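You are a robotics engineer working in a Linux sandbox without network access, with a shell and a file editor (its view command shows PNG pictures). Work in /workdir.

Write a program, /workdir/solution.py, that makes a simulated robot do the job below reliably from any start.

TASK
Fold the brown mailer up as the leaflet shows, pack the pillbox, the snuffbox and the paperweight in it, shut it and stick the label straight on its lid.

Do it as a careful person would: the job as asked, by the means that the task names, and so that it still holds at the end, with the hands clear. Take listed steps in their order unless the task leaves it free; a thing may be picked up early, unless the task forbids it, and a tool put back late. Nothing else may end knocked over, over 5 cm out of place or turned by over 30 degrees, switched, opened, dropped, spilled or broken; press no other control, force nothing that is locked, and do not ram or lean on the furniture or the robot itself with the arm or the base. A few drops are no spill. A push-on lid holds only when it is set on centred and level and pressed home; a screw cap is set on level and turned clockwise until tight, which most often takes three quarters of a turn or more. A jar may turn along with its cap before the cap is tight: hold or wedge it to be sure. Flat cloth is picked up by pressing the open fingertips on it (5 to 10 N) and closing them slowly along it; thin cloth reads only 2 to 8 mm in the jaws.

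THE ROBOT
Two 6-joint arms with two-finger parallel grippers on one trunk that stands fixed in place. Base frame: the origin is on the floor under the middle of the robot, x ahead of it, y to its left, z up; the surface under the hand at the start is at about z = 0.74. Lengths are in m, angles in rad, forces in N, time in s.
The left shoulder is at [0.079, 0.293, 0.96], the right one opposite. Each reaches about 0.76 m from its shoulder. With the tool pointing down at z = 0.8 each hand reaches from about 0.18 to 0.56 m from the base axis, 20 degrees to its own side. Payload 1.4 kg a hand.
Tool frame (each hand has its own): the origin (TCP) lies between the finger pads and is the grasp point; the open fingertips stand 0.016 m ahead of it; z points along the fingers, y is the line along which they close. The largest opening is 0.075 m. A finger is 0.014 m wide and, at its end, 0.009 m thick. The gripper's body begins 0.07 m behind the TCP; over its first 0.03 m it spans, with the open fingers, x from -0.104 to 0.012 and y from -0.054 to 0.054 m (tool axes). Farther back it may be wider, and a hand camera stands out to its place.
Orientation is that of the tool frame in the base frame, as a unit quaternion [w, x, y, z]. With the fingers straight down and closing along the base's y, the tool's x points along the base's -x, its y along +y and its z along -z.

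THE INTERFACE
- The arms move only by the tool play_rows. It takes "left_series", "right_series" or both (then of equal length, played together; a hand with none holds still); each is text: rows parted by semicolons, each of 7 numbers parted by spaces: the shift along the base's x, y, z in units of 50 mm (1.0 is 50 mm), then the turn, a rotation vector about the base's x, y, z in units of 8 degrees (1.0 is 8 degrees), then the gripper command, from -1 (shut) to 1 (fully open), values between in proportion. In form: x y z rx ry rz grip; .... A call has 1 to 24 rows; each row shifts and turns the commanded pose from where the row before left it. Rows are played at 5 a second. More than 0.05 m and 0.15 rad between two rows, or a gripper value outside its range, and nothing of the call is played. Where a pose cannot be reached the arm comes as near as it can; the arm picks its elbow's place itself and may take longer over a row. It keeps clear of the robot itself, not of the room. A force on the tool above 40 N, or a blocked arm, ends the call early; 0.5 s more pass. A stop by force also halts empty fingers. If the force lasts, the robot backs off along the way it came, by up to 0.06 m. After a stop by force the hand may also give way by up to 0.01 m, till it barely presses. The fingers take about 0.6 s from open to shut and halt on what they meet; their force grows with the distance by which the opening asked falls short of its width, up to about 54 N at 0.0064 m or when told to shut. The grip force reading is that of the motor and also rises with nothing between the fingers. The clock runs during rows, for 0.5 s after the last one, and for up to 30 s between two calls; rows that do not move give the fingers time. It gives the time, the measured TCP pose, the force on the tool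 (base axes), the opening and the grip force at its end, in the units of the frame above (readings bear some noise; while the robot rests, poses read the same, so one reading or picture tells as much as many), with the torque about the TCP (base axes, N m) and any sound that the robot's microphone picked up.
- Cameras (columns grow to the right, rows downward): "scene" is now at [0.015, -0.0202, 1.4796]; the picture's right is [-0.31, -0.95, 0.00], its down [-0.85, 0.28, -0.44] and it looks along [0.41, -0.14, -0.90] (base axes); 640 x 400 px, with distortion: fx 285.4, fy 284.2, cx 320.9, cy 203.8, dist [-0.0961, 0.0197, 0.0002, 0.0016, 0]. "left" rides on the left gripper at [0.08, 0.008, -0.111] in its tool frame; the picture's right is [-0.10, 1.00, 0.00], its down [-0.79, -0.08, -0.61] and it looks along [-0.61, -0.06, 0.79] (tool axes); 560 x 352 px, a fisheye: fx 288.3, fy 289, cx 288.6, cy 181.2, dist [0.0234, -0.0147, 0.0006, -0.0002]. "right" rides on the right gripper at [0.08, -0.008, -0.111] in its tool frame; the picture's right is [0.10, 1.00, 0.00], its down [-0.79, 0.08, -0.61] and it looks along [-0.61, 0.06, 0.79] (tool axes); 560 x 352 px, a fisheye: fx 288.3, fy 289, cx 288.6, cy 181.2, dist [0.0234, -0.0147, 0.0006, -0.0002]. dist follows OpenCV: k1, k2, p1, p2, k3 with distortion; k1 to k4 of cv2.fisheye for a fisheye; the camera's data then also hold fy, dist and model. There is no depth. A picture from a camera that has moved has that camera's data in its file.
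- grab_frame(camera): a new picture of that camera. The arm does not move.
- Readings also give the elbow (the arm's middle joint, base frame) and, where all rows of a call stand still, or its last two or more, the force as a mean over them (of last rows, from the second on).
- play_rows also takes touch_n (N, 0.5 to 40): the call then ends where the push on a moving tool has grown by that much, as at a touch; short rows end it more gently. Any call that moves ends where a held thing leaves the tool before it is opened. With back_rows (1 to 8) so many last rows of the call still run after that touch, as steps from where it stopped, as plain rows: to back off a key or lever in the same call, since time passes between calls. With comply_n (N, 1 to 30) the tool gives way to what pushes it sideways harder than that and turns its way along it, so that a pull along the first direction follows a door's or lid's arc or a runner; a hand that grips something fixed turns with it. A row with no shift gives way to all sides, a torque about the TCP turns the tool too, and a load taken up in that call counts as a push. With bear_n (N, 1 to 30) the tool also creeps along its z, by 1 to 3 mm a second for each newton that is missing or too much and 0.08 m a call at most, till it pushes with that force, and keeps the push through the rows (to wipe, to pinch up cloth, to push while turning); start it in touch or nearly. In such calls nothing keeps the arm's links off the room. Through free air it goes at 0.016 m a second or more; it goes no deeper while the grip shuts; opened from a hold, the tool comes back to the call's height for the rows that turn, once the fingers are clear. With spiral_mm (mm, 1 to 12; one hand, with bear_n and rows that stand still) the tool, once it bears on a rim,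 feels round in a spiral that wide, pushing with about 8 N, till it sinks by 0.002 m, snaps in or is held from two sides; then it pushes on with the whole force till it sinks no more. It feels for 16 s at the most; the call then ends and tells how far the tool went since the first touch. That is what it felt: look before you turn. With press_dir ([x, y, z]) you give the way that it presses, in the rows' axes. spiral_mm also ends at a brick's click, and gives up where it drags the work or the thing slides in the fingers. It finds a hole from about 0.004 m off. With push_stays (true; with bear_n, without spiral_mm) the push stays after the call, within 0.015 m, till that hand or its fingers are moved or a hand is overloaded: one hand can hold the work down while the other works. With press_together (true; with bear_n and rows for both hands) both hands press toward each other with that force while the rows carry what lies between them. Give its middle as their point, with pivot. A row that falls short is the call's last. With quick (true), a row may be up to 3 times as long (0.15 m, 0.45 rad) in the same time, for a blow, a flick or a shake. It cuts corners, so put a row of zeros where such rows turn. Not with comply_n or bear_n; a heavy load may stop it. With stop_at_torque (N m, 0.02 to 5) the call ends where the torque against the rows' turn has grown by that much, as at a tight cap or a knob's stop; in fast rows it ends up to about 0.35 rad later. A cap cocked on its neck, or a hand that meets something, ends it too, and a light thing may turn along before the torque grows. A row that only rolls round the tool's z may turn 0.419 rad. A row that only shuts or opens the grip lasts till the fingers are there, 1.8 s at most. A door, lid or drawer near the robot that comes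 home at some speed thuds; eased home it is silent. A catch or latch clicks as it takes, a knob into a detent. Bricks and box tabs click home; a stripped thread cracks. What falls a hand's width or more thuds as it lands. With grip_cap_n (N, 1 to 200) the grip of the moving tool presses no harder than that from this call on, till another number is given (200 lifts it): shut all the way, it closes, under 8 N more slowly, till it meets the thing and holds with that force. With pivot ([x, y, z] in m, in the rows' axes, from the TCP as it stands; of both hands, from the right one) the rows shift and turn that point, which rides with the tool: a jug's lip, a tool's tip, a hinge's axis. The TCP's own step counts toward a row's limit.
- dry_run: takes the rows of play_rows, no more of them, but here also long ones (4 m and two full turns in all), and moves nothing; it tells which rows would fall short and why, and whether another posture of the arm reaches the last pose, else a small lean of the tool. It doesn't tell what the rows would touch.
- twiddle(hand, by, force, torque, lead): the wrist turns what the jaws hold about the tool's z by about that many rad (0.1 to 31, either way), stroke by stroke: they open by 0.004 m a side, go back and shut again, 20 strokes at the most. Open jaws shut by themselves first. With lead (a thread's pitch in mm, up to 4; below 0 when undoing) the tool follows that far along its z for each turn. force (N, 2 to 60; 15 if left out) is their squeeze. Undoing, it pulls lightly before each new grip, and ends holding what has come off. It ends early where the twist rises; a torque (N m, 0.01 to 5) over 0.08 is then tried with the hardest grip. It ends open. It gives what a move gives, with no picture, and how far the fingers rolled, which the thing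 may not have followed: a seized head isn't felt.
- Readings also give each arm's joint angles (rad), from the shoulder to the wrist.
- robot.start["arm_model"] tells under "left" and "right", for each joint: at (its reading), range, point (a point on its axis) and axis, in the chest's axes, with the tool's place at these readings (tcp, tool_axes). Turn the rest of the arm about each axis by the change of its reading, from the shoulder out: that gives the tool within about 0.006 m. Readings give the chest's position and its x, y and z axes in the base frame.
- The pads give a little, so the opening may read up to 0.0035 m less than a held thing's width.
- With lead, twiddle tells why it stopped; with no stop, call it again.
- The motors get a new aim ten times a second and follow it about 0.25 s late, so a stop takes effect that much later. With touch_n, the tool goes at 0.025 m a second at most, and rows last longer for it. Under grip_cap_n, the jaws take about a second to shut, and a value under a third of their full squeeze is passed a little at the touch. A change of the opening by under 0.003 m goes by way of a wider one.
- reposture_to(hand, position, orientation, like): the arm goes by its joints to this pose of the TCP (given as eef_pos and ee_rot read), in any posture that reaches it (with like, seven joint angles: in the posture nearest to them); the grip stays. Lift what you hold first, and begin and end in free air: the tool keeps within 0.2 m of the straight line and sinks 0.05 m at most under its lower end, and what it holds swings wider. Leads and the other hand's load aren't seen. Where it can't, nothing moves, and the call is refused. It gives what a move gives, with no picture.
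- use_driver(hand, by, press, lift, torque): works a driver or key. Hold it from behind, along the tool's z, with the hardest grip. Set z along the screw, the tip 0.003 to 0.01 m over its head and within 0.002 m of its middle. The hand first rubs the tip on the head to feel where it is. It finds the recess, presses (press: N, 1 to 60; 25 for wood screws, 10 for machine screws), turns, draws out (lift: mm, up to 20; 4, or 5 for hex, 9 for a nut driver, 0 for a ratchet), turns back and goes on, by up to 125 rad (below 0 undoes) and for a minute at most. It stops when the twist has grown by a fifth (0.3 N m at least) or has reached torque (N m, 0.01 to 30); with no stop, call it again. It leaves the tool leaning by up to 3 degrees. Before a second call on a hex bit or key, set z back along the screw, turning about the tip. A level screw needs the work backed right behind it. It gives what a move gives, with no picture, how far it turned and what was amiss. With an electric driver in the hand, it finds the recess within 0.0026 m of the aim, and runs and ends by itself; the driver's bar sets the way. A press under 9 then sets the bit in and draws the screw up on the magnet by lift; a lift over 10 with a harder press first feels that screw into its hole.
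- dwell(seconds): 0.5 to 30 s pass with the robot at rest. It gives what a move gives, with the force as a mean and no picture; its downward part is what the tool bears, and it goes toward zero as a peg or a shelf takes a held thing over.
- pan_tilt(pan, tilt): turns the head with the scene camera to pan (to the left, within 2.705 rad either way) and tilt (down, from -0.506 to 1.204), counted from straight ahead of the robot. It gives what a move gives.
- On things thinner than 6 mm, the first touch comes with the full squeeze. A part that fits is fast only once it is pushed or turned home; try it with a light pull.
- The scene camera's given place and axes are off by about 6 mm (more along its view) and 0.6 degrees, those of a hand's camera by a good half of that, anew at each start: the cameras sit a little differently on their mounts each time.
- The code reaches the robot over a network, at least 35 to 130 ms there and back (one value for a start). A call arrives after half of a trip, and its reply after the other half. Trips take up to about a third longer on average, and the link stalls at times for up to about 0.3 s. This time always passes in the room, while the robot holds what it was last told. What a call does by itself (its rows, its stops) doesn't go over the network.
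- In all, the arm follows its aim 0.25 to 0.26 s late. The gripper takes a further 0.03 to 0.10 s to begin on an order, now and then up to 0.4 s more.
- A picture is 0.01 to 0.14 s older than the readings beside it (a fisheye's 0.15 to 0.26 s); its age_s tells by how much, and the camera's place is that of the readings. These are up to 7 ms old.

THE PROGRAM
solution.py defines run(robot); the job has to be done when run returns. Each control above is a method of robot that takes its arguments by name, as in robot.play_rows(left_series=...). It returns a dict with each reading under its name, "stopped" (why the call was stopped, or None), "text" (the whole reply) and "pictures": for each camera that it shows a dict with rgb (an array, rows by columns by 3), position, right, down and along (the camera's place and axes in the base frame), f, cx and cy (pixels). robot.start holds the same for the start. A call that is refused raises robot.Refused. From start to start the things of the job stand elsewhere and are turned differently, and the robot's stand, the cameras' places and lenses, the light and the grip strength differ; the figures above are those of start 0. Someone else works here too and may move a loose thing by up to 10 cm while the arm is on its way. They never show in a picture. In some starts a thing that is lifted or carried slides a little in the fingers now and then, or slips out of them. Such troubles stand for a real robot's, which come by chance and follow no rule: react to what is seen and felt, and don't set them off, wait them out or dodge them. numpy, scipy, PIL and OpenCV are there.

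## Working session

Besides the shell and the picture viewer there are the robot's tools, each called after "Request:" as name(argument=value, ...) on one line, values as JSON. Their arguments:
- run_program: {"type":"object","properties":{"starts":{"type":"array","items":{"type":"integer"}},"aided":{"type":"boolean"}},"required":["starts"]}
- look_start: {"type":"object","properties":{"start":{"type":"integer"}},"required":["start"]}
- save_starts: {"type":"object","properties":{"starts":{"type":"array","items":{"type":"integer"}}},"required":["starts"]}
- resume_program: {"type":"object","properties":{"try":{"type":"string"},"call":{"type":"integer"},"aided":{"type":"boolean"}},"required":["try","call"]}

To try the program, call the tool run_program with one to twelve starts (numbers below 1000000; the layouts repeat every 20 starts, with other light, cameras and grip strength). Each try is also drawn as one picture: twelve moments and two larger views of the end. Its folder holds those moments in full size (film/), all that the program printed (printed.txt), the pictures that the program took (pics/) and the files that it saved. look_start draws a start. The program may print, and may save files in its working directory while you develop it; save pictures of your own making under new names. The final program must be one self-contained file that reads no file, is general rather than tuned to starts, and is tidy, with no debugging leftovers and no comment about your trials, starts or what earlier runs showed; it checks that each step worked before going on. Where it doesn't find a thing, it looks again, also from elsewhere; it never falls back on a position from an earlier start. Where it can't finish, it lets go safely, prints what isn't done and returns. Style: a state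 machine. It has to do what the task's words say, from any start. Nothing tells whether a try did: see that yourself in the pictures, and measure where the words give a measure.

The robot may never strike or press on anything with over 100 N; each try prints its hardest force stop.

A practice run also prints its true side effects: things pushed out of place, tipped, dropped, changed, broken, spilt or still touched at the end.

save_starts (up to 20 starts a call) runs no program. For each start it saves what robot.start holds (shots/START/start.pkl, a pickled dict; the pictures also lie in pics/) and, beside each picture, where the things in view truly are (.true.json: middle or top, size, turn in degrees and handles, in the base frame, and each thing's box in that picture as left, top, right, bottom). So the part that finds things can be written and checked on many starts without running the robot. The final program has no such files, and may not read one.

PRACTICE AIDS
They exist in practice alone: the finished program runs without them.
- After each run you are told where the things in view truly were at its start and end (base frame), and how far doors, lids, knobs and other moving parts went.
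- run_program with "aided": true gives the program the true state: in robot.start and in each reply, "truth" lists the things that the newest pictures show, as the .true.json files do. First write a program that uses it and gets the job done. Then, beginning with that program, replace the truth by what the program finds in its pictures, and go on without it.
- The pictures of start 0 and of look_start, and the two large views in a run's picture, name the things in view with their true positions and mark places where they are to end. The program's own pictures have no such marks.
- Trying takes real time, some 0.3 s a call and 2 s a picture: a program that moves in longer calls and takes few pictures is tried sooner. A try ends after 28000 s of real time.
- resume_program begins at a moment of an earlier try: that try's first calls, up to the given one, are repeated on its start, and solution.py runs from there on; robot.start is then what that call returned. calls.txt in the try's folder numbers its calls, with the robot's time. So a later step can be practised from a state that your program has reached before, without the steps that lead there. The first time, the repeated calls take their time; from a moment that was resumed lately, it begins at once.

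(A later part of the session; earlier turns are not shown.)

```bash
cd /workdir; cat src/i_things.py; n=$(grep -n "THINGS" runs/106_start1007/log.txt | sed -n 3p | cut -d: -f1); tail -n +$n runs/106_start1007/log.txt | tail -130 | cut -c1-190
```

```text
# ---------------------------------------------------------- things to pack

Thing = namedtuple('Thing', 'width length u lean')
THINGS = {'pillbox': Thing(40, 40, 8, 35), 'paperweight': Thing(38, 38, 8, 35), 'snuffbox': Thing(34, 50, -12, 29)}
SLOTS, SLOT_ROOM = (-43, 43, 0), 47
GRASP_HEIGHT, SPARE_OPENING, GOOD_ROOM = 11 * MM, 26 * MM, 22 * MM
ASIDE_SPOTS = [(x, y) for y in (0.325, 0.395) for x in (0.47, 0.395, 0.545, 0.43, 0.51)]
ASIDE_SPOTS += [(0.32, 0.4), (0.28, 0.42), (0.42, 0.46), (0.34, 0.46)]

Grasp = namedtuple('Grasp', 'yaw lean width')


def inside(spot, box):
    u, v, _ = box.local(spot) / MM
    return abs(u) < 42 and abs(v) < 82


def in_the_way(spot, middle):
    """Whether a thing stands where the left hand works on a mailer that lies at this y."""
    return spot[1] - middle < (0.375 if spot[0] < 0.37 else 0.305)


def grasp_pose(spot, grasp):
    """The tip pose that has a thing standing on this spot between the left hand's pads."""
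    return Pose(spot + GRASP_HEIGHT * EZ, attitude(grasp.yaw, grasp.lean, grasp.yaw + 180)) * Pose((0, 0, 6 * MM))


def clearance(pose, gap, spots):
    """How far the hand stays from things standing on these spots."""
    points = pose.apply(np.vstack([finger_hull(gap), HAND_HULL]))
    beside = [np.linalg.norm((points - spot)[:, :2], axis=1) - 0.028 for spot in spots]
    above = [points[:, 2] - spot[2] - 0.026 for spot in spots]
    return np.maximum(beside, above).min(initial=1.0)


def grasp_room(rig, spot, grasp, others):
    """How much room a grasp leaves; of those that leave enough, the more usual one counts for more."""
    pose = grasp_pose(spot, grasp)
    poses, gap = [pose, pose.shifted(0.036 * EZ)], grasp.width + SPARE_OPENING
    rooms = rig.room('left', poses), 1.5 * clearance(pose, gap, others), 4 * rig.card_room(poses, gap) - 0.016
    return min(*rooms, GOOD_ROOM) - 0.00003 * abs(grasp.yaw + 15) - 0.00004 * abs(grasp.lean - 30)


def choose_grasp(rig, name, spot, others, packing):
    """The most roomy grasp of a thing, or None. For packing, it has to suit the thing's place in the box."""
    thing = THINGS[name]
    if thing.width == thing.length:
        ways = [(yaw, thing.width) for yaw in range(-105, 61, 15)]
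    else:
        ways = [(wrap(spot.yaw + yaw), thing.width) for yaw in (90, 270)]
        ways += [(wrap(spot.yaw + yaw), thing.length) for yaw in (0, 180) if not packing]
    leans = [thing.lean] if packing else [30, 15, 0, -15, 38, 45]
    grasps = [Grasp(yaw, lean, width * MM) for yaw, width in ways for lean in leans]
    room, grasp = max((grasp_room(rig, spot.p, grasp, others) - 0.2 * (grasp.width - thing.width * MM), grasp)
                      for grasp in grasps)
    return grasp if room > (0.008 if packing else -0.015) else None


def choose_aside(rig, name, grasp, middle, others):
    """Where to set a thing down so that it is out of the way and stands as packing needs it."""
    thing, best = THINGS[name], (-np.inf, None)
    if thing.width == thing.length:
        yaws = -15, -50, -90, 20, 60
    else:
        yaws = (-15, -40, 10) if grasp.width < 0.04 else (-90, -70, 60)
    for rank, (x, y) in enumerate(ASIDE_SPOTS):
        spot = np.array([x, middle + y, TABLE_Z])
        if best[0] > GOOD_ROOM - 0.001 * rank:
            break
        for yaw in yaws if all(np.linalg.norm(spot - other) > 0.068 for other in others) else ():
            room = grasp_room(rig, spot, grasp._replace(yaw=yaw), others) - 0.001 * rank
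            if room > best[0]:
                best = room, grasp_pose(spot, grasp._replace(yaw=yaw))
    return best[1]


def pick(rig, spot, grasp):
    """Grasp a thing from just above it and lift it a little. Tells whether it is in the hand."""
    pose = grasp_pose(spot, grasp)
    above = Leg(pose.shifted(0.035 * EZ), min(grasp.width + SPARE_OPENING, OPENING))
    if rig.move('left', [above, pose], 0.07):
        rig.grip('left', 0)
        lifted = holds(rig, grasp) and rig.move('left', [pose.shifted(0.036 * EZ)], 0.06, carrying=True)
        if lifted and holds(rig, grasp):
            return True
    rig.grip('left', above.gap)
    rig.move('left', [above])
    return False


def holds(rig, grasp):
    return abs(rig.opening('left') + 0.0015 - grasp.width) < 0.004


def carry(rig, grasp, way):
    """Carry the held thing along the way, let it go at the end and draw the hand up. Tells whether it got there."""
    if not (rig.move('left', way[:-1], 0.12, carrying=True) and holds(rig, grasp)):
        return False
    rig.move('left', way[-1:], 0.05, carrying=True)
    rig.grip('left', grasp.width + 0.006)
    rig.move('left', way[-2:-1])
    return True


def slot_room(v, taken):
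    return min((abs(v - other) for other in taken), default=np.inf)


def way_into_box(box, u, v, grasp):
    """Poses beside the box, over a place on its floor and at that place."""
    grasp = grasp._replace(yaw=box.yaw)
    goal = grasp_pose(box.apply(np.array([u, v, CARD]) * MM), grasp)
    return [grasp_pose(box.apply((-0.02, 0.17, 0.072)), grasp), goal.shifted(box.R @ (-0.004, 0, 0.069)), goal]


def widen_slot(rig, box, slot, taken):
    """Put the shut fingertips between the things in the box and open them, to make room for one more."""
    grasp = Grasp(0, 35, 0)
    entry = max(range(-60, 61, 2), key=lambda v: min(slot_room(v, taken), 36) - 0.2 * abs(v - slot))
    way, (beside, above, goal) = (way_into_box(box, 4, v, grasp) for v in (entry, slot))
    rig.approach('left', beside.shifted(0.03 * EZ), 0, way[1:2], 0.12)
    if rig.move('left', way[2:], 0.05):
        rig.play({'left': rig.line('left', [Leg(goal, (56 - abs(slot) / 4) * MM)], 0.03, least=8)})
    rig.move('left', [Leg(None, 0.02), above, beside.shifted(0.03 * EZ)], 0.12)


def pack(rig, name, grasp, box, slot):
    """Carry the held thing over the left wall to its place in the box."""
    way = way_into_box(box, THINGS[name].u, slot, grasp)
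    carry(rig, grasp, way)
    rig.move('left', [way[0].shifted(0.03 * EZ)], 0.15)
  256 fly:3  l[-70 162 221] d[ 0 -2 -1] g75/0 r[-71 161 221] d[ 1 -1 -1] g75/0 | F=87 B=89 lid=1 LFe=86 LBe=89 Lw=1 RFe=89 RBe=89 Rw=1 Ro=90 Rt=80 Ri=99 | (432.0 23.9 -1.2)
  258 look:3  l[-70 162 221] d[ 0 -2 -1] g75/0 | F=87 B=89 lid=1 LFe=86 LBe=89 Lw=1 RFe=89 RBe=89 Rw=1 Ro=90 Rt=80 Ri=99 | (432.0 23.9 -1.2)
  SEEN q311 1.1s F=86 B=90 Ro=91 Rt=88 Ri=100 (418.7 28.9 -2.0) err(-13 5 -0.7) 
== fold_sides from call 238 t=545 real=865: F=87 B=89 lid=1 LFe=86 LBe=89 Lw=1 RFe=89 RBe=89 Rw=1 Ro=90 Rt=80 Ri=99 | (432.2 24.0 -1.3)
  261 hold_down:7  r[-5 41 -1] d[ 4 -2  4] g0/37 | F=87 B=89 lid=1 LFe=86 LBe=89 Lw=1 RFe=89 RBe=89 Rw=1 Ro=90 Rt=80 Ri=99 | (431.9 23.7 -1.5)
  262 crease_side:4  l[  3 243  61] d[ 0 -4 -1] g0/38 | F=87 B=89 LFe=86 LBe=89 Lw=1 RFe=89 RBe=89 Rw=1 Ro=90 Rt=80 Ri=99 | (431.8 23.6 -1.6)
   [call 263] stopped in row 11 (left hand): the force on the tool passed its limit at 40 N (the readings are from after the stop); the commanded pose is now the measured one ['stopped in ro
  266 crease_side:7  l[  1 220   2] d[ 2  3 -2] g0/0 r[-5 38  1] d[4 1 2] g0/36 | F=87 B=89 LFe=86 LBe=89 Lw=1 RFe=89 RBe=89 Rw=1 Ro=90 Rt=80 Ri=99 | (434.8 20.2 -1.0)
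  266 crease_side:7  l[  1 220   2] d[ 2  3 -2] g0/0 r[-5 38  1] d[4 1 2] g0/36 | F=87 B=89 LFe=86 LBe=89 Lw=1 RFe=89 RBe=89 Rw=1 Ro=90 Rt=80 Ri=99 | (434.8 20.2 -1.0)
  267 crease_side:11  l[  0 190  64] d[1 6 2] g0/0 r[-5 38  1] d[4 1 2] g0/37 | F=87 B=89 LFe=85 LBe=89 Lw=1 Lo=7 Lt=36 Li=15 RFe=89 RBe=89 Rw=1 Ro=90 Rt=80 Ri=99 | (434.8 20.2 -1.0)
  269 crease_side:13  l[  4 230  25] d[-1 -1  1] g0/0 r[-4 40  1] d[ 3 -1  2] g0/36 | F=87 B=89 LFe=85 LBe=89 Lw=1 Lt=17 RFe=89 RBe=89 Rw=1 Ro=90 Rt=80 Ri=99 | (434.8 20.1 -1.0)
  270 leave_floor:2  r[-21 189 151] d[ 1  1 -1] g0/36 | F=87 B=89 LFe=85 LBe=89 Lw=1 Lt=17 RFe=89 RBe=89 Rw=1 Ro=90 Rt=80 Ri=99 | (434.8 20.3 -1.1)
  271 fly:3  l[-70 159 219] d[0 1 1] g74/0 r[-71 161 220] d[ 1 -1  0] g74/0 | F=87 B=89 LFe=85 LBe=89 Lw=1 Lt=17 RFe=89 RBe=89 Rw=1 Ro=90 Rt=80 Ri=99 | (434.8 20.4 -1.1)
  273 look:3  l[-70 159 219] d[0 1 1] g74/0 | F=87 B=89 LFe=85 LBe=89 Lw=1 Lt=17 RFe=89 RBe=89 Rw=1 Ro=90 Rt=80 Ri=99 | (434.8 20.4 -1.1)
  SEEN q308 1.2s F=86 B=90 Lt=5 Li=14 (420.9 26.4 -1.5) err(-14 6 -0.5) 
== fold_sides from call 260 t=573 real=920: F=87 B=89 LFe=85 LBe=89 Lw=1 Lt=17 RFe=89 RBe=89 Rw=1 Ro=90 Rt=80 Ri=99 | (434.8 20.4 -1.1)
  276 hold_down:7  r[-5 41 -1] d[ 4 -2  4] g0/38 | F=87 B=89 LFe=85 LBe=89 Lw=1 Lt=17 RFe=89 RBe=89 Rw=1 Ro=90 Rt=80 Ri=99 | (434.8 20.2 -1.1)
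  277 raise_side:12  l[  2 232   9] d[1 0 0] g0/24 | F=87 B=89 LFe=85 LBe=89 Lw=1 Lt=17 RFe=89 RBe=89 Rw=1 Ro=90 Rt=80 Ri=99 | (434.8 20.2 -1.1)
  278 raise_side:14  l[  0 218   6] d[3 2 0] g0/24 r[-7 38  0] d[6 1 3] g0/37 | F=87 B=89 LFe=85 LBe=89 Lw=1 Lt=17 RFe=89 RBe=89 Rw=1 Ro=90 Rt=80 Ri=99 | (434.8 20.3 -1.1)
  279 raise_side:20  l[ -2  82 104] d[2 2 1] g0/24 r[-6 40 -1] d[ 5 -1  4] g0/38 | F=87 B=89 LFe=89 LBe=89 Lw=1 Lo=85 Lt=30 Li=7 RFe=89 RBe=89 Rw=1 Ro=90 Rt=80 Ri=99 | (434.9 20.2 -1.1)
  281 raise_side:23  l[ -1 194  67] d[ 0  0 -1] g0/24 r[-5 40 -1] d[ 4 -1  4] g0/38 | F=87 B=89 LFe=89 LBe=89 Lw=1 Lo=45 Lt=18 Li=1 RFe=89 RBe=89 Rw=1 Ro=90 Rt=80 Ri=99 | (434.8 20.1 -1.0)
  282 leave_floor:2  r[-21 192 151] d[ 1 -2 -1] g0/39 | F=87 B=89 LFe=86 LBe=89 Lw=1 Lo=44 Lt=18 Li=1 RFe=89 RBe=89 Rw=1 Ro=90 Rt=80 Ri=99 | (435.4 20.7 -0.9)
  283 fly:3  l[-70 160 221] d[ 0  0 -1] g74/0 r[-69 160 221] d[-1  0 -1] g75/0 | F=87 B=89 LFe=86 LBe=89 Lw=1 Lo=44 Lt=18 Li=1 RFe=89 RBe=89 Rw=1 Ro=90 Rt=80 Ri=99 | (435.4 20.7 -0.9)
  285 look:3  l[-70 160 221] d[ 0  0 -1] g74/0 | F=87 B=89 LFe=86 LBe=89 Lw=1 Lo=44 Lt=18 Li=1 RFe=89 RBe=89 Rw=1 Ro=90 Rt=80 Ri=99 | (435.4 20.7 -0.9)
  SEEN q298 1.3s F=86 B=90 Lo=46 Lt=21 (421.4 26.8 -1.4) err(-14 6 -0.5) 
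== fold_sides from call 275 t=602 real=967: F=87 B=89 LFe=86 LBe=89 Lw=1 Lo=44 Lt=18 Li=1 RFe=89 RBe=89 Rw=1 Ro=90 Rt=80 Ri=99 | (435.4 20.7 -0.9)
  288 hold_down:7  r[-7 41 -1] d[ 6 -2  4] g0/33 | F=87 B=89 LFe=86 LBe=89 Lw=1 Lo=44 Lt=18 Li=1 RFe=89 RBe=89 Rw=1 Ro=90 Rt=80 Ri=99 | (434.8 20.7 -1.0)
  289 roll_side:4  l[  2 188  43] d[2 0 0] g0/38 | F=87 B=89 LFe=86 LBe=89 Lw=1 Lo=44 Lt=18 Li=1 RFe=89 RBe=89 Rw=1 Ro=90 Rt=80 Ri=99 | (434.9 20.6 -1.1)
  290 roll_side:5  l[ 7 83 41] d[-2 -1 -2] g33/1 r[-8 40 -1] d[ 7 -1  4] g0/34 | F=87 B=89 LFe=89 LBe=89 Lw=1 Lo=89 Lt=96 Li=28 RFe=89 RBe=89 Rw=1 Ro=90 Rt=80 Ri=99 | (434.9 20.3 -1.1)
  292 roll_side:7  l[ 8 88 35] d[-3  1 -7] g17/19 r[-7 41 -1] d[ 6 -2  4] g0/33 | F=87 B=89 LFe=90 LBe=90 Lw=1 Lo=90 Lt=98 Li=60 RFe=89 RBe=89 Rw=1 Ro=90 Rt=80 Ri=99 | (435.0 20.3 -1.2)
  293 lock_side:6  l[ 9 91 35] d[-6  5 -9] g15/49 | F=87 B=89 LFe=90 LBe=90 Lw=1 Lo=90 Lt=87 Li=75 RFe=89 RBe=89 Rw=1 Ro=90 Rt=80 Ri=99 | (435.2 20.2 -1.2)
  294 lock_side:7  l[10 92 36] d[ -7   4 -10] g14/50 | F=87 B=89 LFe=90 LBe=90 Lw=1 Lo=90 Lt=87 Li=76 RFe=89 RBe=89 Rw=1 Ro=90 Rt=80 Ri=99 | (435.2 20.3 -1.2)
  295 leave_floor:2  r[-21 192 151] d[ 1 -2 -1] g0/34 | F=87 B=89 LFe=90 LBe=90 Lw=1 Lo=90 Lt=84 Li=79 RFe=89 RBe=89 Rw=1 Ro=90 Rt=80 Ri=99 | (435.9 19.6 -1.4)
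  296 lock_side:11  l[13 87 36] d[-10   8 -10] g13/49 | F=87 B=88 LFe=92 LBe=92 Lw=1 Lo=90 Lt=82 Li=83 RFe=89 RBe=89 Rw=1 Ro=90 Rt=80 Ri=99 | (442.9 13.9 -0.0)
  297 lock_side:11  l[13 88 36] d[-10   7 -10] g15/50 | F=87 B=88 LFe=95 LBe=95 Lw=1 Lo=91 Lt=81 Li=84 RFe=89 RBe=89 Rw=1 Ro=90 Rt=80 Ri=99 | (442.9 13.0 -0.0)
  298 lock_side:11  l[20 81 37] d[-17  14 -11] g13/50 | F=87 B=88 LFe=94 LBe=94 Lw=1 Lo=91 Lt=74 Li=96 RFe=89 RBe=89 Rw=1 Ro=90 Rt=80 Ri=99 | (458.1 4.7 5.2)
  299 lock_side:11  l[18 84 38] d[-15  12 -12] g11/49 | F=87 B=88 LFe=90 LBe=90 Lw=1 Lo=90 Lt=79 Li=102 RFe=89 RBe=89 Rw=1 Ro=90 Rt=80 Ri=99 | (457.9 4.8 6.2)
   [call 300] None ['heard: click']
  300 lock_side:11  l[16 85 38] d[-13  11 -12] g13/49 | F=87 B=88 LFe=90 LBe=90 Lw=1 Lo=90 Lt=88 Li=93 RFe=89 RBe=89 Rw=1 Ro=90 Rt=80 Ri=99 | (457.0 4.9 6.5)
  301 lock_side:13  l[17 86 37] d[-14   9 -11] g15/24 | F=87 B=88 LFe=90 LBe=90 Lw=1 Lo=90 Lt=89 Li=91 RFe=89 RBe=89 Rw=1 Ro=90 Rt=80 Ri=99 | (456.9 5.2 6.7)
  302 lock_side:14  l[18 87 35] d[-15   8  -9] g9/17 | F=87 B=88 LFe=89 LBe=89 Lw=1 Lo=90 Lt=87 Li=94 RFe=89 RBe=89 Rw=1 Ro=90 Rt=80 Ri=99 | (446.9 10.0 1.1)
  303 lock_side:15  l[ 3 94 25] d[0 1 1] g16/0 | F=87 B=88 LFe=89 LBe=89 Lw=1 Lo=90 Lt=87 Li=92 RFe=89 RBe=89 Rw=1 Ro=90 Rt=80 Ri=99 | (445.5 15.7 1.5)
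  304 lock_side:16  l[ 2 95 30] d[1 0 0] g21/0 | F=87 B=88 LFe=89 LBe=89 Lw=1 Lo=90 Lt=87 Li=92 RFe=89 RBe=89 Rw=1 Ro=90 Rt=80 Ri=99 | (444.9 17.7 1.7)
  305 lock_side:17  l[-22  93 100] d[0 2 0] g21/0 | F=87 B=88 LFe=89 LBe=89 Lw=1 Lo=90 Lt=87 Li=92 RFe=89 RBe=89 Rw=1 Ro=90 Rt=80 Ri=99 | (445.0 17.7 1.8)
  306 fly:3  l[-71 160 221] d[ 1  0 -1] g75/0 r[-70 160 222] d[ 0  0 -2] g75/0 | F=87 B=88 LFe=89 LBe=89 Lw=1 Lo=90 Lt=87 Li=92 RFe=89 RBe=89 Rw=1 Ro=90 Rt=80 Ri=99 | (444.6 17.6 1.5)
  308 look:3  l[-71 161 221] d[ 1 -1 -1] g75/0 | F=87 B=88 LFe=89 LBe=89 Lw=1 Lo=90 Lt=87 Li=92 RFe=89 RBe=89 Rw=1 Ro=90 Rt=80 Ri=99 | (444.6 17.6 1.5)
  SEEN q280 1.4s F=86 B=89 Lo=85 Lt=95 Li=90 (431.2 24.7 1.1) err(-13 7 -0.4) 
== fold_sides from call 287 t=644 real=1056: F=87 B=88 LFe=89 LBe=89 Lw=1 Lo=90 Lt=87 Li=92 RFe=89 RBe=89 Rw=1 Ro=90 Rt=80 Ri=99 | (444.6 17.6 1.5)
  311 fly:3  l[-184  378  231] d[ 0  1 -1] g75/0 r[-201  420  231] d[ 2  1 -1] g75/0 | F=87 B=88 Lw=1 Rw=1 | (444.6 17.6 1.5)
  THINGS pillbox (472.7 428.2 47.4) err [-10.   6.] 23 paperweight (537.8 352.2 124.1) err [-13.   4.] -23 snuffbox (419.8 360.7 79.5) err [-11.   7.] 4
   MOVED pillbox 52 mm [0.446, 0.459, 0.751] 25.0 0 call 313
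  313 fly:3  l[ 24 428  65] d[ 0  1 -2] g75/0 | F=87 B=88 Lw=1 Rw=1 | (444.6 17.7 1.5)
   MOVED pillbox 33 mm [0.422, 0.483, 0.751] 25.0 0 call 314
  314 look:3  l[ 24 429  65] d[ 0  0 -2] g75/0 | F=87 B=88 Lw=1 Rw=1 | (444.6 17.7 1.5)
  CLOSE pillbox (413.1 488.6 147.9) err [-9.  6.] -57 Grasp(yaw=-45, lean=35, width=0.04)
  316 fly:3  l[-45 474  64] d[0 0 0] g75/0 | F=87 B=88 Lw=1 Rw=1 | (444.6 17.6 1.5)
  317 look:3  l[-45 474  63] d[0 0 0] g75/0 | F=87 B=88 Lw=1 Rw=1 | (444.6 17.6 1.5)
  CLOSE pillbox (412.5 489.1 164.7) err [-9.  6.] -40 Grasp(yaw=-15, lean=35, width=0.04)
  319 pick:4  l[ -6 463   6] d[0 0 0] g65/0 | F=87 B=88 Lw=1 Rw=1 | (444.6 17.7 1.5)
  320 pick:5  l[ -6 463   5] d[0 1 1] g38/50 | F=87 B=88 Lw=1 Rw=1 | (444.6 17.7 1.5)
   MOVED pillbox 34 mm [0.42, 0.482, 0.785] 25.0 0 call 321
  321 pick:6  l[ -9 462  40] d[2 1 2] g38/49 | F=87 B=88 Lw=1 Rw=1 | (444.6 17.7 1.5)
   MOVED pillbox 506 mm [0.448, -0.022, 0.823] 41.0 1 call 322
  322 carry:2  l[  5 -42  76] d[ 2 -1  1] g38/50 | F=87 B=88 Lw=1 Rw=1 | (444.7 17.6 1.5)
   MOVED pillbox 69 mm [0.451, -0.025, 0.754] 44.0 1 call 323
  323 carry:4  l[  9 -42   7] d[ 2 -1  2] g38/49 | F=87 B=88 Lw=1 Rw=1 | (444.7 17.6 1.5)
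  324 carry:5  l[ 10 -42   7] d[ 2 -1  2] g46/0 | F=87 B=88 Lw=1 Rw=1 | (443.7 14.9 2.4)
  325 carry:6  l[  5 -42  76] d[ 2 -1  2] g46/0 | F=87 B=88 Lw=1 Rw=1 | (443.7 15.0 2.4)
  326 pack:4  l[-16 171 109] d[ 0 -1 -1] g46/0 | F=87 B=88 Lw=1 Rw=1 | (443.8 14.9 2.6)
  327 fly:3  l[-71 161 218] d[ 1 -1  2] g74/0 r[-69 158 220] d[-1  2  0] g75/0 | F=87 B=88 Lw=1 Rw=1 | (443.6 14.9 2.5)
  329 look:3  l[-71 161 218] d[ 1 -1  2] g74/0 | F=87 B=88 Lw=1 Rw=1 | (443.6 14.9 2.5)
  SEEN q281 0.6s F=86 B=89 (429.7 21.3 2.1) err(-14 6 -0.4) 
== pack_things from call 310 t=679 real=1111: F=87 B=88 LFe=89 LBe=89 Lw=1 Lo=90 Lt=87 Li=92 RFe=89 RBe=89 Rw=1 Ro=90 Rt=80 Ri=99 | (443.6 14.9 2.5)
  332 fly:3  l[-177  385  231] d[ 2  0 -1] g74/0 r[-207  414  232] d[ 2  0 -2] g75/0 | F=87 B=88 Lw=1 Rw=1 | (443.6 14.9 2.5)
  THINGS pillbox (439.7 -19.2 0.3) err [-10.   6.] -44 paperweight (537.8 352.2 123.3) err [-13.   4.] -24 snuffbox (419.8 360.7 79.5) err [-11.   7.] 4
  334 fly:3  l[ 90 346  66] d[-1  0 -2] g74/0 | F=87 B=88 Lw=1 Rw=1 | (443.8 14.8 2.6)
  335 look:3  l[ 90 346  66] d[-1  0 -3] g74/0 | F=87 B=88 Lw=1 Rw=1 | (443.8 14.8 2.6)
  CLOSE paperweight (542.3 351.2 57.4) err [-9.  3.] 89 Grasp(yaw=-30, lean=35, width=0.038)
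  337 pick:4  l[126 323   6] d[1 1 0] g64/0 | F=87 B=88 Lw=1 Rw=1 | (443.8 14.8 2.6)
  338 pick:5  l[126 323   7] d[ 1  1 -1] g36/49 | F=87 B=88 Lw=1 Rw=1 | (443.8 14.8 2.6)
   MOVED paperweight 28 mm [0.544, 0.345, 0.78] -32.0 2 call 339
  339 pick:6  l[120 322  36] d[7 2 6] g36/49 | F=87 B=88 Lw=1 Rw=1 | (443.8 14.8 2.6)
   MOVED paperweight 221 mm [0.454, 0.145, 0.751] -16.0 0 call 340
   [call 340] stopped in row 15 (left hand): the held thing left the tool; the commanded pose is now the measured one ['stopped in row 15 (left hand): the held thing left the tool; the comma
  342 carry:2 STOP l[ 5 44 78] d[0 0 0] g0/38 | F=87 B=88 Lw=1 Rw=1 | (443.7 15.0 2.5)
  343 pack:4  l[-17 170 108] d[0 0 0] g0/38 | F=87 B=88 Lw=1 Rw=1 | (443.7 15.0 2.5)
  344 fly:3  l[-72 160 222] d[ 2  0 -2] g74/0 r[-70 158 221] d[ 0  2 -1] g75/0 | F=87 B=88 Lw=1 Rw=1 | (443.6 14.9 2.5)
  346 look:3  l[-72 160 222] d[ 2  0 -2] g74/0 | F=87 B=88 Lw=1 Rw=1 | (443.6 14.9 2.5)
  SEEN q281 0.6s F=86 B=90 (429.7 21.4 2.1) err(-14 7 -0.4) 
== pack_things from call 331 t=704 real=1150: F=87 B=88 LFe=89 LBe=89 Lw=1 Lo=90 Lt=87 Li=92 RFe=89 RBe=89 Rw=1 Ro=90 Rt=80 Ri=99 | (443.6 14.9 2.5)
  349 fly:3  l[-176  386  231] d[ 1  0 -1] g74/0 r[-205  417  230] d[ 0 -2  0] g75/0 | F=87 B=88 Lw=1 Rw=1 | (443.6 14.9 2.5)
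  THINGS pillbox (439.6 -19.1 1.2) err [-10.   6.] -43 paperweight (439.0 149.1 124.6) err [-15.   4.] -39 snuffbox (419.8 360.7 79.5) err [-11.   7.] 4
  351 shift_thing:5  l[-176  385  270] d[1 0 0] g74/0 | F=87 B=88 Lw=1 Rw=1 | (443.6 14.9 2.5)
  352 fly:3  l[-72 159 219] d[2 1 1] g74/0 r[-68 157 219] d[-2  3  1] g75/0 | F=87 B=88 Lw=1 Rw=1 | (443.6 14.9 2.5)
  354 look:3  l[-72 159 219] d[2 1 1] g74/0 | F=87 B=88 Lw=1 Rw=1 | (443.6 14.9 2.5)
  SEEN q280 0.5s F=86 B=90 (429.2 20.8 2.0) err(-14 6 -0.5) 
== pack_things from call 348 t=716 real=1172: F=87 B=88 LFe=89 LBe=89 Lw=1 Lo=90 Lt=87 Li=92 RFe=89 RBe=89 Rw=1 Ro=90 Rt=80 Ri=99 | (443.6 14.9 2.5)
  357 fly:3  l[-176  387  231] d[ 1 -1 -1] g74/0 r[-206  414  231] d[ 2  0 -1] g75/0 | F=87 B=88 Lw=1 Rw=1 | (443.6 14.9 2.5)
  THINGS pillbox (439.7 -19.2 3.9) err [-10.   6.] -41 paperweight (439.0 149.0 124.9) err [-15.   4.] -39 snuffbox (419.7 360.6 78.6) err [-11.   7.] 3
  359 shift_thing:5  l[-175  387  271] d[-1 -1 -1] g74/0 | F=87 B=88 Lw=1 Rw=1 | (443.6 14.9 2.5)
  360 fly:3  l[-71 158 220] d[1 2 0] g74/0 r[-68 158 219] d[-2  2  1] g75/0 | F=87 B=88 Lw=1 Rw=1 | (443.6 14.9 2.5)
  362 look:3  l[-71 158 220] d[1 2 0] g74/0 | F=87 B=88 Lw=1 Rw=1 | (443.6 14.9 2.5)
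  SEEN q281 0.5s F=86 B=89 (429.1 20.7 2.1) err(-15 6 -0.5) 
== pack_things from call 356 t=727 real=1193: F=87 B=88 LFe=89 LBe=89 Lw=1 Lo=90 Lt=87 Li=92 RFe=89 RBe=89 Rw=1 Ro=90 Rt=80 Ri=99 | (443.6 14.9 2.5)
  365 fly:3  l[-176  386  231] d[ 1  0 -1] g74/0 r[-204  414  232] d[-1 -1 -2] g75/0 | F=87 B=88 Lw=1 Rw=1 | (443.6 14.9 2.5)
  THINGS pillbox (440.0 -19.3 3.3) err [-10.   6.] -41 paperweight (439.1 149.1 123.2) err [-15.   4.] -40 snuffbox (419.8 360.7 79.5) err [-11.   7.] 4
  367 shift_thing:5  l[-174  386  270] d[-1 -1  0] g74/0 | F=87 B=88 Lw=1 Rw=1 | (443.6 14.9 2.5)
  368 fly:3  l[-69 158 219] d[-1  2  1] g74/0 r[-71 160 221] d[ 1  0 -1] g75/0 | F=87 B=88 Lw=1 Rw=1 | (443.6 14.9 2.5)
  370 look:3  l[-69 158 219] d[-1  2  1] g74/0 | F=87 B=88 Lw=1 Rw=1 | (443.6 14.9 2.5)
  SEEN q281 0.6s F=86 B=89 (429.2 20.7 2.0) err(-14 6 -0.5) 
== pack_things from call 364 t=739 real=1215: F=87 B=88 LFe=89 LBe=89 Lw=1 Lo=90 Lt=87 Li=92 RFe=89 RBe=89 Rw=1 Ro=90 Rt=80 Ri=99 | (443.6 14.9 2.5)
  373 fly:3  l[-176  386  230] d[1 0 0] g74/0 r[-207  414  232] d[ 3  0 -2] g75/0 | F=87 B=88 Lw=1 Rw=1 | (443.6 14.9 2.5)
  THINGS pillbox (440.1 -19.2 2.6) err [-10.   6.] -42 paperweight (439.0 149.1 122.9) err [-15.   4.] -41 snuffbox (419.8 360.7 79.5) err [-11.   7.] 4
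  375 shift_thing:5  l[-177  386  271] d[ 1 -1 -1] g74/0 | F=87 B=88 Lw=1 Rw=1 | (443.6 14.9 2.5)
  376 fly:3  l[-70 159 219] d[0 1 1] g74/0 r[-71 159 219] d[1 1 1] g75/0 | F=87 B=88 Lw=1 Rw=1 | (443.6 14.9 2.5)
  378 look:3  l[-70 159 219] d[0 1 1] g74/0 | F=87 B=88 Lw=1 Rw=1 | (443.6 14.9 2.5)
  SEEN q281 0.6s F=86 B=89 Lw=4 (429.0 20.6 2.0) err(-15 6 -0.5) 
== pack_things from call 372 t=750 real=1239: F=87 B=88 LFe=89 LBe=89 Lw=1 Lo=90 Lt=87 Li=92 RFe=89 RBe=89 Rw=1 Ro=90 Rt=80 Ri=99 | (443.6 14.9 2.5)
  381 fly:3  l[-176  385  231] d[ 1  1 -1] g74/0 r[-205  415  230] d[ 2 -2  0] g75/0 | F=87 B=88 Lw=1 Rw=1 | (443.6 14.9 2.5)
  THINGS pillbox (439.4 -19.3 2.0) err [-11.   6.] -43 paperweight (438.9 148.7 119.7) err [-15.   4.] -44 snuffbox (419.8 360.6 79.7) err [-11.   7.] 4
  383 shift_thing:5  l[-175  385  270] d[0 1 0] g74/0 | F=87 B=88 Lw=1 Rw=1 | (443.6 14.9 2.5)
  384 fly:3  l[-70 159 220] d[0 1 0] g74/0 r[-71 160 218] d[1 0 2] g75/0 | F=87 B=88 Lw=1 Rw=1 | (443.6 14.9 2.5)
  386 look:3  l[-70 159 220] d[0 1 0] g74/0 | F=87 B=88 Lw=1 Rw=1 | (443.6 14.9 2.5)
  SEEN q283 0.6s F=86 B=89 Lw=4 (428.9 20.8 2.0) err(-15 6 -0.5) 
== pack_things from call 380 t=762 real=1262: F=87 B=88 LFe=89 LBe=89 Lw=1 Lo=90 Lt=87 Li=92 RFe=89 RBe=89 Rw=1 Ro=90 Rt=80 Ri=99 | (443.6 14.9 2.5)
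  389 fly:3  l[-174  384  229] d[-1  2  1] g74/0 r[-205  415  232] d[ 2 -1 -2] g75/0 | F=87 B=88 Lw=1 Rw=1 | (443.6 14.9 2.5)
  THINGS pillbox (439.4 -19.1 3.3) err [-11.   6.] -41 paperweight (439.2 149.4 120.6) err [-15.   4.] -43 snuffbox (419.8 360.7 78.9) err [-11.   7.] 3
FAILURE could not pack the paperweight
spent {'play_rows': (265, 814), 'pan_tilt': (3, 4), 'grab_frame': (105, 236), 'dwell': (13, 90), 'reposture_to': (4, 6)}
repeats {'clear the table': 2, 'roll in the right wall': 4, 'rolls': 2, 'roll in the left wall': 3, 'pack the paperweight': 7}
```

```bash
cd /workdir; ls dev | tail -30; cmp solution.py dev/solution_104.py && echo same104; wc -l solution.py; cat dev/build.py
```

```text
reach.py
regress.py
replay.py
rolls.py
sites.py
solution_097.py
solution_104.py
src_092
src_093
src_094
src_095
src_096
src_097
src_098
src_102
src_103
src_104
src_106
sub.py
t1.py
t2.py
th.py
top.py
truthgeo.py
vis.py
w1.py
w2.py
x1.py
x2.py
x3.py
same104
2659 solution.py
import sys,glob
parts=sorted(glob.glob('/workdir/src/*.py'))+sys.argv[1:]
open('/workdir/solution.py','w').write(''.join(open(p).read() for p in parts))
compile(open('/workdir/solution.py').read(),'solution.py','exec')
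```

```bash
cd /workdir; grep -n "def pack_things" -A95 src/k_job.py; grep -n "def move_mailer" -A60 src/*.py | head -120
```

```text
259:    def pack_things(self):
260-        """Pack the next thing that is seen outside the box, or first set it where it can be grasped for that."""
261-        if self.put_back():
262-            return self.pack_things
263-        self.spots = self.eyes.find_things()
264-        left_out = [name for name, spot in self.spots.items() if not inside(spot.p, self.mailer.pose)]
265-        if not left_out:
266-            self.to_do.remove('pack the things')
267-            return self.fold_wings
268-        name, box = left_out[0], self.mailer.pose
269-        self.attempt(f'pack the {name}', 6)
270-        if choose_grasp(self.rig, name, self.spots[name], [self.spots[other].p for other in left_out[1:]], True):
271-            taken = [box.local(spot.p)[1] / MM for other, spot in self.spots.items() if other not in left_out]
272-            slot = max(SLOTS, key=lambda v: min(slot_room(v, taken), SLOT_ROOM))
273-            if slot_room(slot, taken) < SLOT_ROOM:
274-                widen_slot(self.rig, box, slot, taken)
275-            grasp = self.take_thing(name, True)
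276-            if grasp:
277-                pack(self.rig, name, grasp, box, slot)
278-        else:
279-            self.shift_thing(name)
280-        self.survey()
281-        return self.pack_things
282-
283-    # -------------------------------------------------------------- shutting
284-
285-    def fold_wings(self):
286-        """Fold the next wing. For the left one, the right hand needs room between the box and the feeder."""
287-        hand = next((hand for hand in ('left', 'right') if self.mailer[f'{hand} wing'] < 60), None)
288-        if hand is None:
289-            return self.fold_tuck
290-        site = SHUTTING_SITE.shifted(max(0.0, self.middle - 0.075) * (hand == 'left') * EY)
291-        if not self.stands_at(site, 0.014, 0.02, 6):
292-            self.move_mailer(site)
293-            return self.fold_wings
294-        self.attempt(f'fold the {hand} wing', 3)
295-        block_box(self.rig, self.mailer.side(OTHER[hand]))
296-        fold_wing(self.rig, self.mailer.side(hand), self.mailer['back'] + self.mailer['lid'] / 2)
297-        unblock_box(self.rig, self.mailer.side(OTHER[hand]))
298-        self.survey({f'{hand} wing': 86, 'lid': self.mailer['lid']})
299-        return self.fold_wings
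300-
301-    def fold_tuck(self):
302-        if self.mailer['tuck'] > TUCK_BENT:
303-            return self.shut_lid
304-        self.attempt('fold the tuck', 5)
305-        fold_tuck(self.rig, self.mailer)
306-        self.survey({'back': 85, 'lid': min(self.mailer['lid'], 12), 'tuck': 46})
307-        return self.fold_tuck
308-
309-    def shut_lid(self):
310-        """Close the lid, and press it home till the walls stand square."""
311-        square = self.mailer['front'] > 86.5 and self.mailer['back'] > 88
312-        if is_shut(self.mailer) and self.attempts['presses'] > (0 if square else 2):
313-            self.to_do.remove('shut the mailer')
314-            return self.turn_box
315-        self.attempt('shut the lid', 12)
316-        self.fixed |= {f'{hand} wing': 88 for hand in HANDS}
317-        if not self.stands_at(SHUTTING_SITE, 0.027, 0.035, 9):
318-            slide_box(self.rig, self.mailer.pose, SHUTTING_SITE, 32)
319-            self.survey(pose=SHUTTING_SITE)
320-            return self.shut_lid
321-        if is_shut(self.mailer, NEARLY_SHUT):
322-            self.attempts['presses'] += 1
323-            press_lid(self.rig, self.mailer)
324-        elif self.mailer['tuck'] <= TUCK_BENT:
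325-            return self.fold_tuck
326-        else:
327-            self.attempts['presses'] = 0
328-            close_lid(self.rig, self.mailer,
329-                      lambda box, angles: self.eyes.glance(self.mailer.placed(box), angles, self.fixed))
330-        self.survey(SHUT)
331-        return self.shut_lid
332-
333-    # ------------------------------------------------------------- labelling
334-
335-    def turn_box(self):
336-        if self.stands_at(LABELLING_SITE):
337-            return self.check_parcel if self.hold else self.take_label
338-        self.attempt('turn the box for the label', 6)
339-        slide_box(self.rig, self.mailer.pose, LABELLING_SITE)
340-        self.survey(SHUT, LABELLING_SITE)
341-        return self.turn_box if is_shut(self.mailer) else self.reshut_lid
342-
343-    def reshut_lid(self):
344-        """Go back to the shutting, as the lid has come up again."""
345-        self.attempt('keep the lid shut', 3)
346-        self.to_do.insert(0, 'shut the mailer')
347-        return self.shut_lid
348-
349-    def take_label(self):
350-        self.attempt('take the label', 4)
351-        rig, box = self.rig, self.mailer.pose
352-        rig.play({'left': rig.swing('left', watch_pose(box, 'left').shifted(0.06 * EY))})
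353-        label = self.eyes.look_at_label(self.label)
354-        if label is None:
src/k_job.py:64:    def move_mailer(self, goal):
src/k_job.py-65-        """Slide the half-folded mailer: by its side strips while they lie flat, later by its front wall."""
src/k_job.py-66-        self.attempt('slide the mailer into place', 16)
src/k_job.py-67-        if all(self.mailer[f'{hand} outer'] < 15 for hand in HANDS):
src/k_job.py-68-            drag_blank(self.rig, self.mailer.pose, goal, STRIP_HOLDS)
src/k_job.py-69-        else:
src/k_job.py-70-            drag_box(self.rig, self.mailer.pose, goal)
src/k_job.py-71-        self.survey(pose=goal)
src/k_job.py-72-
src/k_job.py-73-    def put_back(self, x=BOXING_X):
src/k_job.py-74-        """Slide the mailer back if the work on it has pushed it off its site. Tells whether it had to."""
src/k_job.py-75-        strayed = not self.stands_at(self.site(x), 0.024, 0.035, 8)
src/k_job.py-76-        if strayed:
src/k_job.py-77-            self.move_mailer(self.site(x))
src/k_job.py-78-        return strayed
src/k_job.py-79-
src/k_job.py-80-    # ------------------------------------------------------- getting ready
src/k_job.py-81-
src/k_job.py-82-    def find_blank(self):
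src/k_job.py-83-        self.attempt('find the flat mailer', 4)
src/k_job.py-84-        park(self.rig)
src/k_job.py-85-        blank = self.eyes.find_blank(self.attempts['find the flat mailer'])
src/k_job.py-86-        if blank is None:
src/k_job.py-87-            return self.find_blank
src/k_job.py-88-        self.mailer = Mailer(blank)
src/k_job.py-89-        return self.calibrate
src/k_job.py-90-
src/k_job.py-91-    def calibrate(self):
src/k_job.py-92-        """Calibrate each hand by the flat blank, anew if that has moved meanwhile."""
src/k_job.py-93-        for hand in HANDS:
src/k_job.py-94-            if not self.rig.arms[hand].sightings:
src/k_job.py-95-                self.attempt(f'calibrate the {hand} hand', 3)
src/k_job.py-96-                calibrate_hand(self.rig, hand, self.mailer.pose)
src/k_job.py-97-                park(self.rig)
src/k_job.py-98-                blank = self.eyes.find_blank(1)
src/k_job.py-99-                if blank is None or np.linalg.norm(blank.step_to(self.mailer.pose)[[0, 1, 5]] * (1, 1, 0.2)) > 0.004:
src/k_job.py-100-                    self.rig.arms[hand].forget()
src/k_job.py-101-                    return self.find_blank
src/k_job.py-102-                return self.calibrate
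src/k_job.py-103-        return self.find_label
src/k_job.py-104-
src/k_job.py-105-    def find_label(self):
src/k_job.py-106-        """Find the label on its feeder, and choose a site for the folding that keeps the hands clear of that."""
src/k_job.py-107-        self.label = self.eyes.find_label()
src/k_job.py-108-        self.rig.feeder = self.label * Pose((0.0453, 0, -FEEDER_SIZE[2] / 2))
src/k_job.py-109-        self.middle = max(0.0, self.rig.feeder.apply(lattice((-60, 60), (-59, 59), 0))[:, 1].max() + FEEDER_REACH)
src/k_job.py-110-        return self.clear_table
src/k_job.py-111-
src/k_job.py-112-    def clear_table(self):
src/k_job.py-113-        """Set aside the things that stand where the mailer is to be folded."""
src/k_job.py-114-        self.spots = self.eyes.find_things()
src/k_job.py-115-        crowding = [name for name, spot in self.spots.items() if in_the_way(spot.p, self.border())]
src/k_job.py-116-        if not crowding:
src/k_job.py-117-            self.survey()
src/k_job.py-118-            return self.centre_blank
src/k_job.py-119-        self.attempt('clear the table', 9)
src/k_job.py-120-        self.shift_thing(max(crowding, key=lambda name: self.spots[name].p[1]))
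src/k_job.py-121-        return self.clear_table
src/k_job.py-122-
src/k_job.py-123-    def others(self, name):
src/k_job.py-124-        return [spot.p for other, spot in self.spots.items() if other != name]
```

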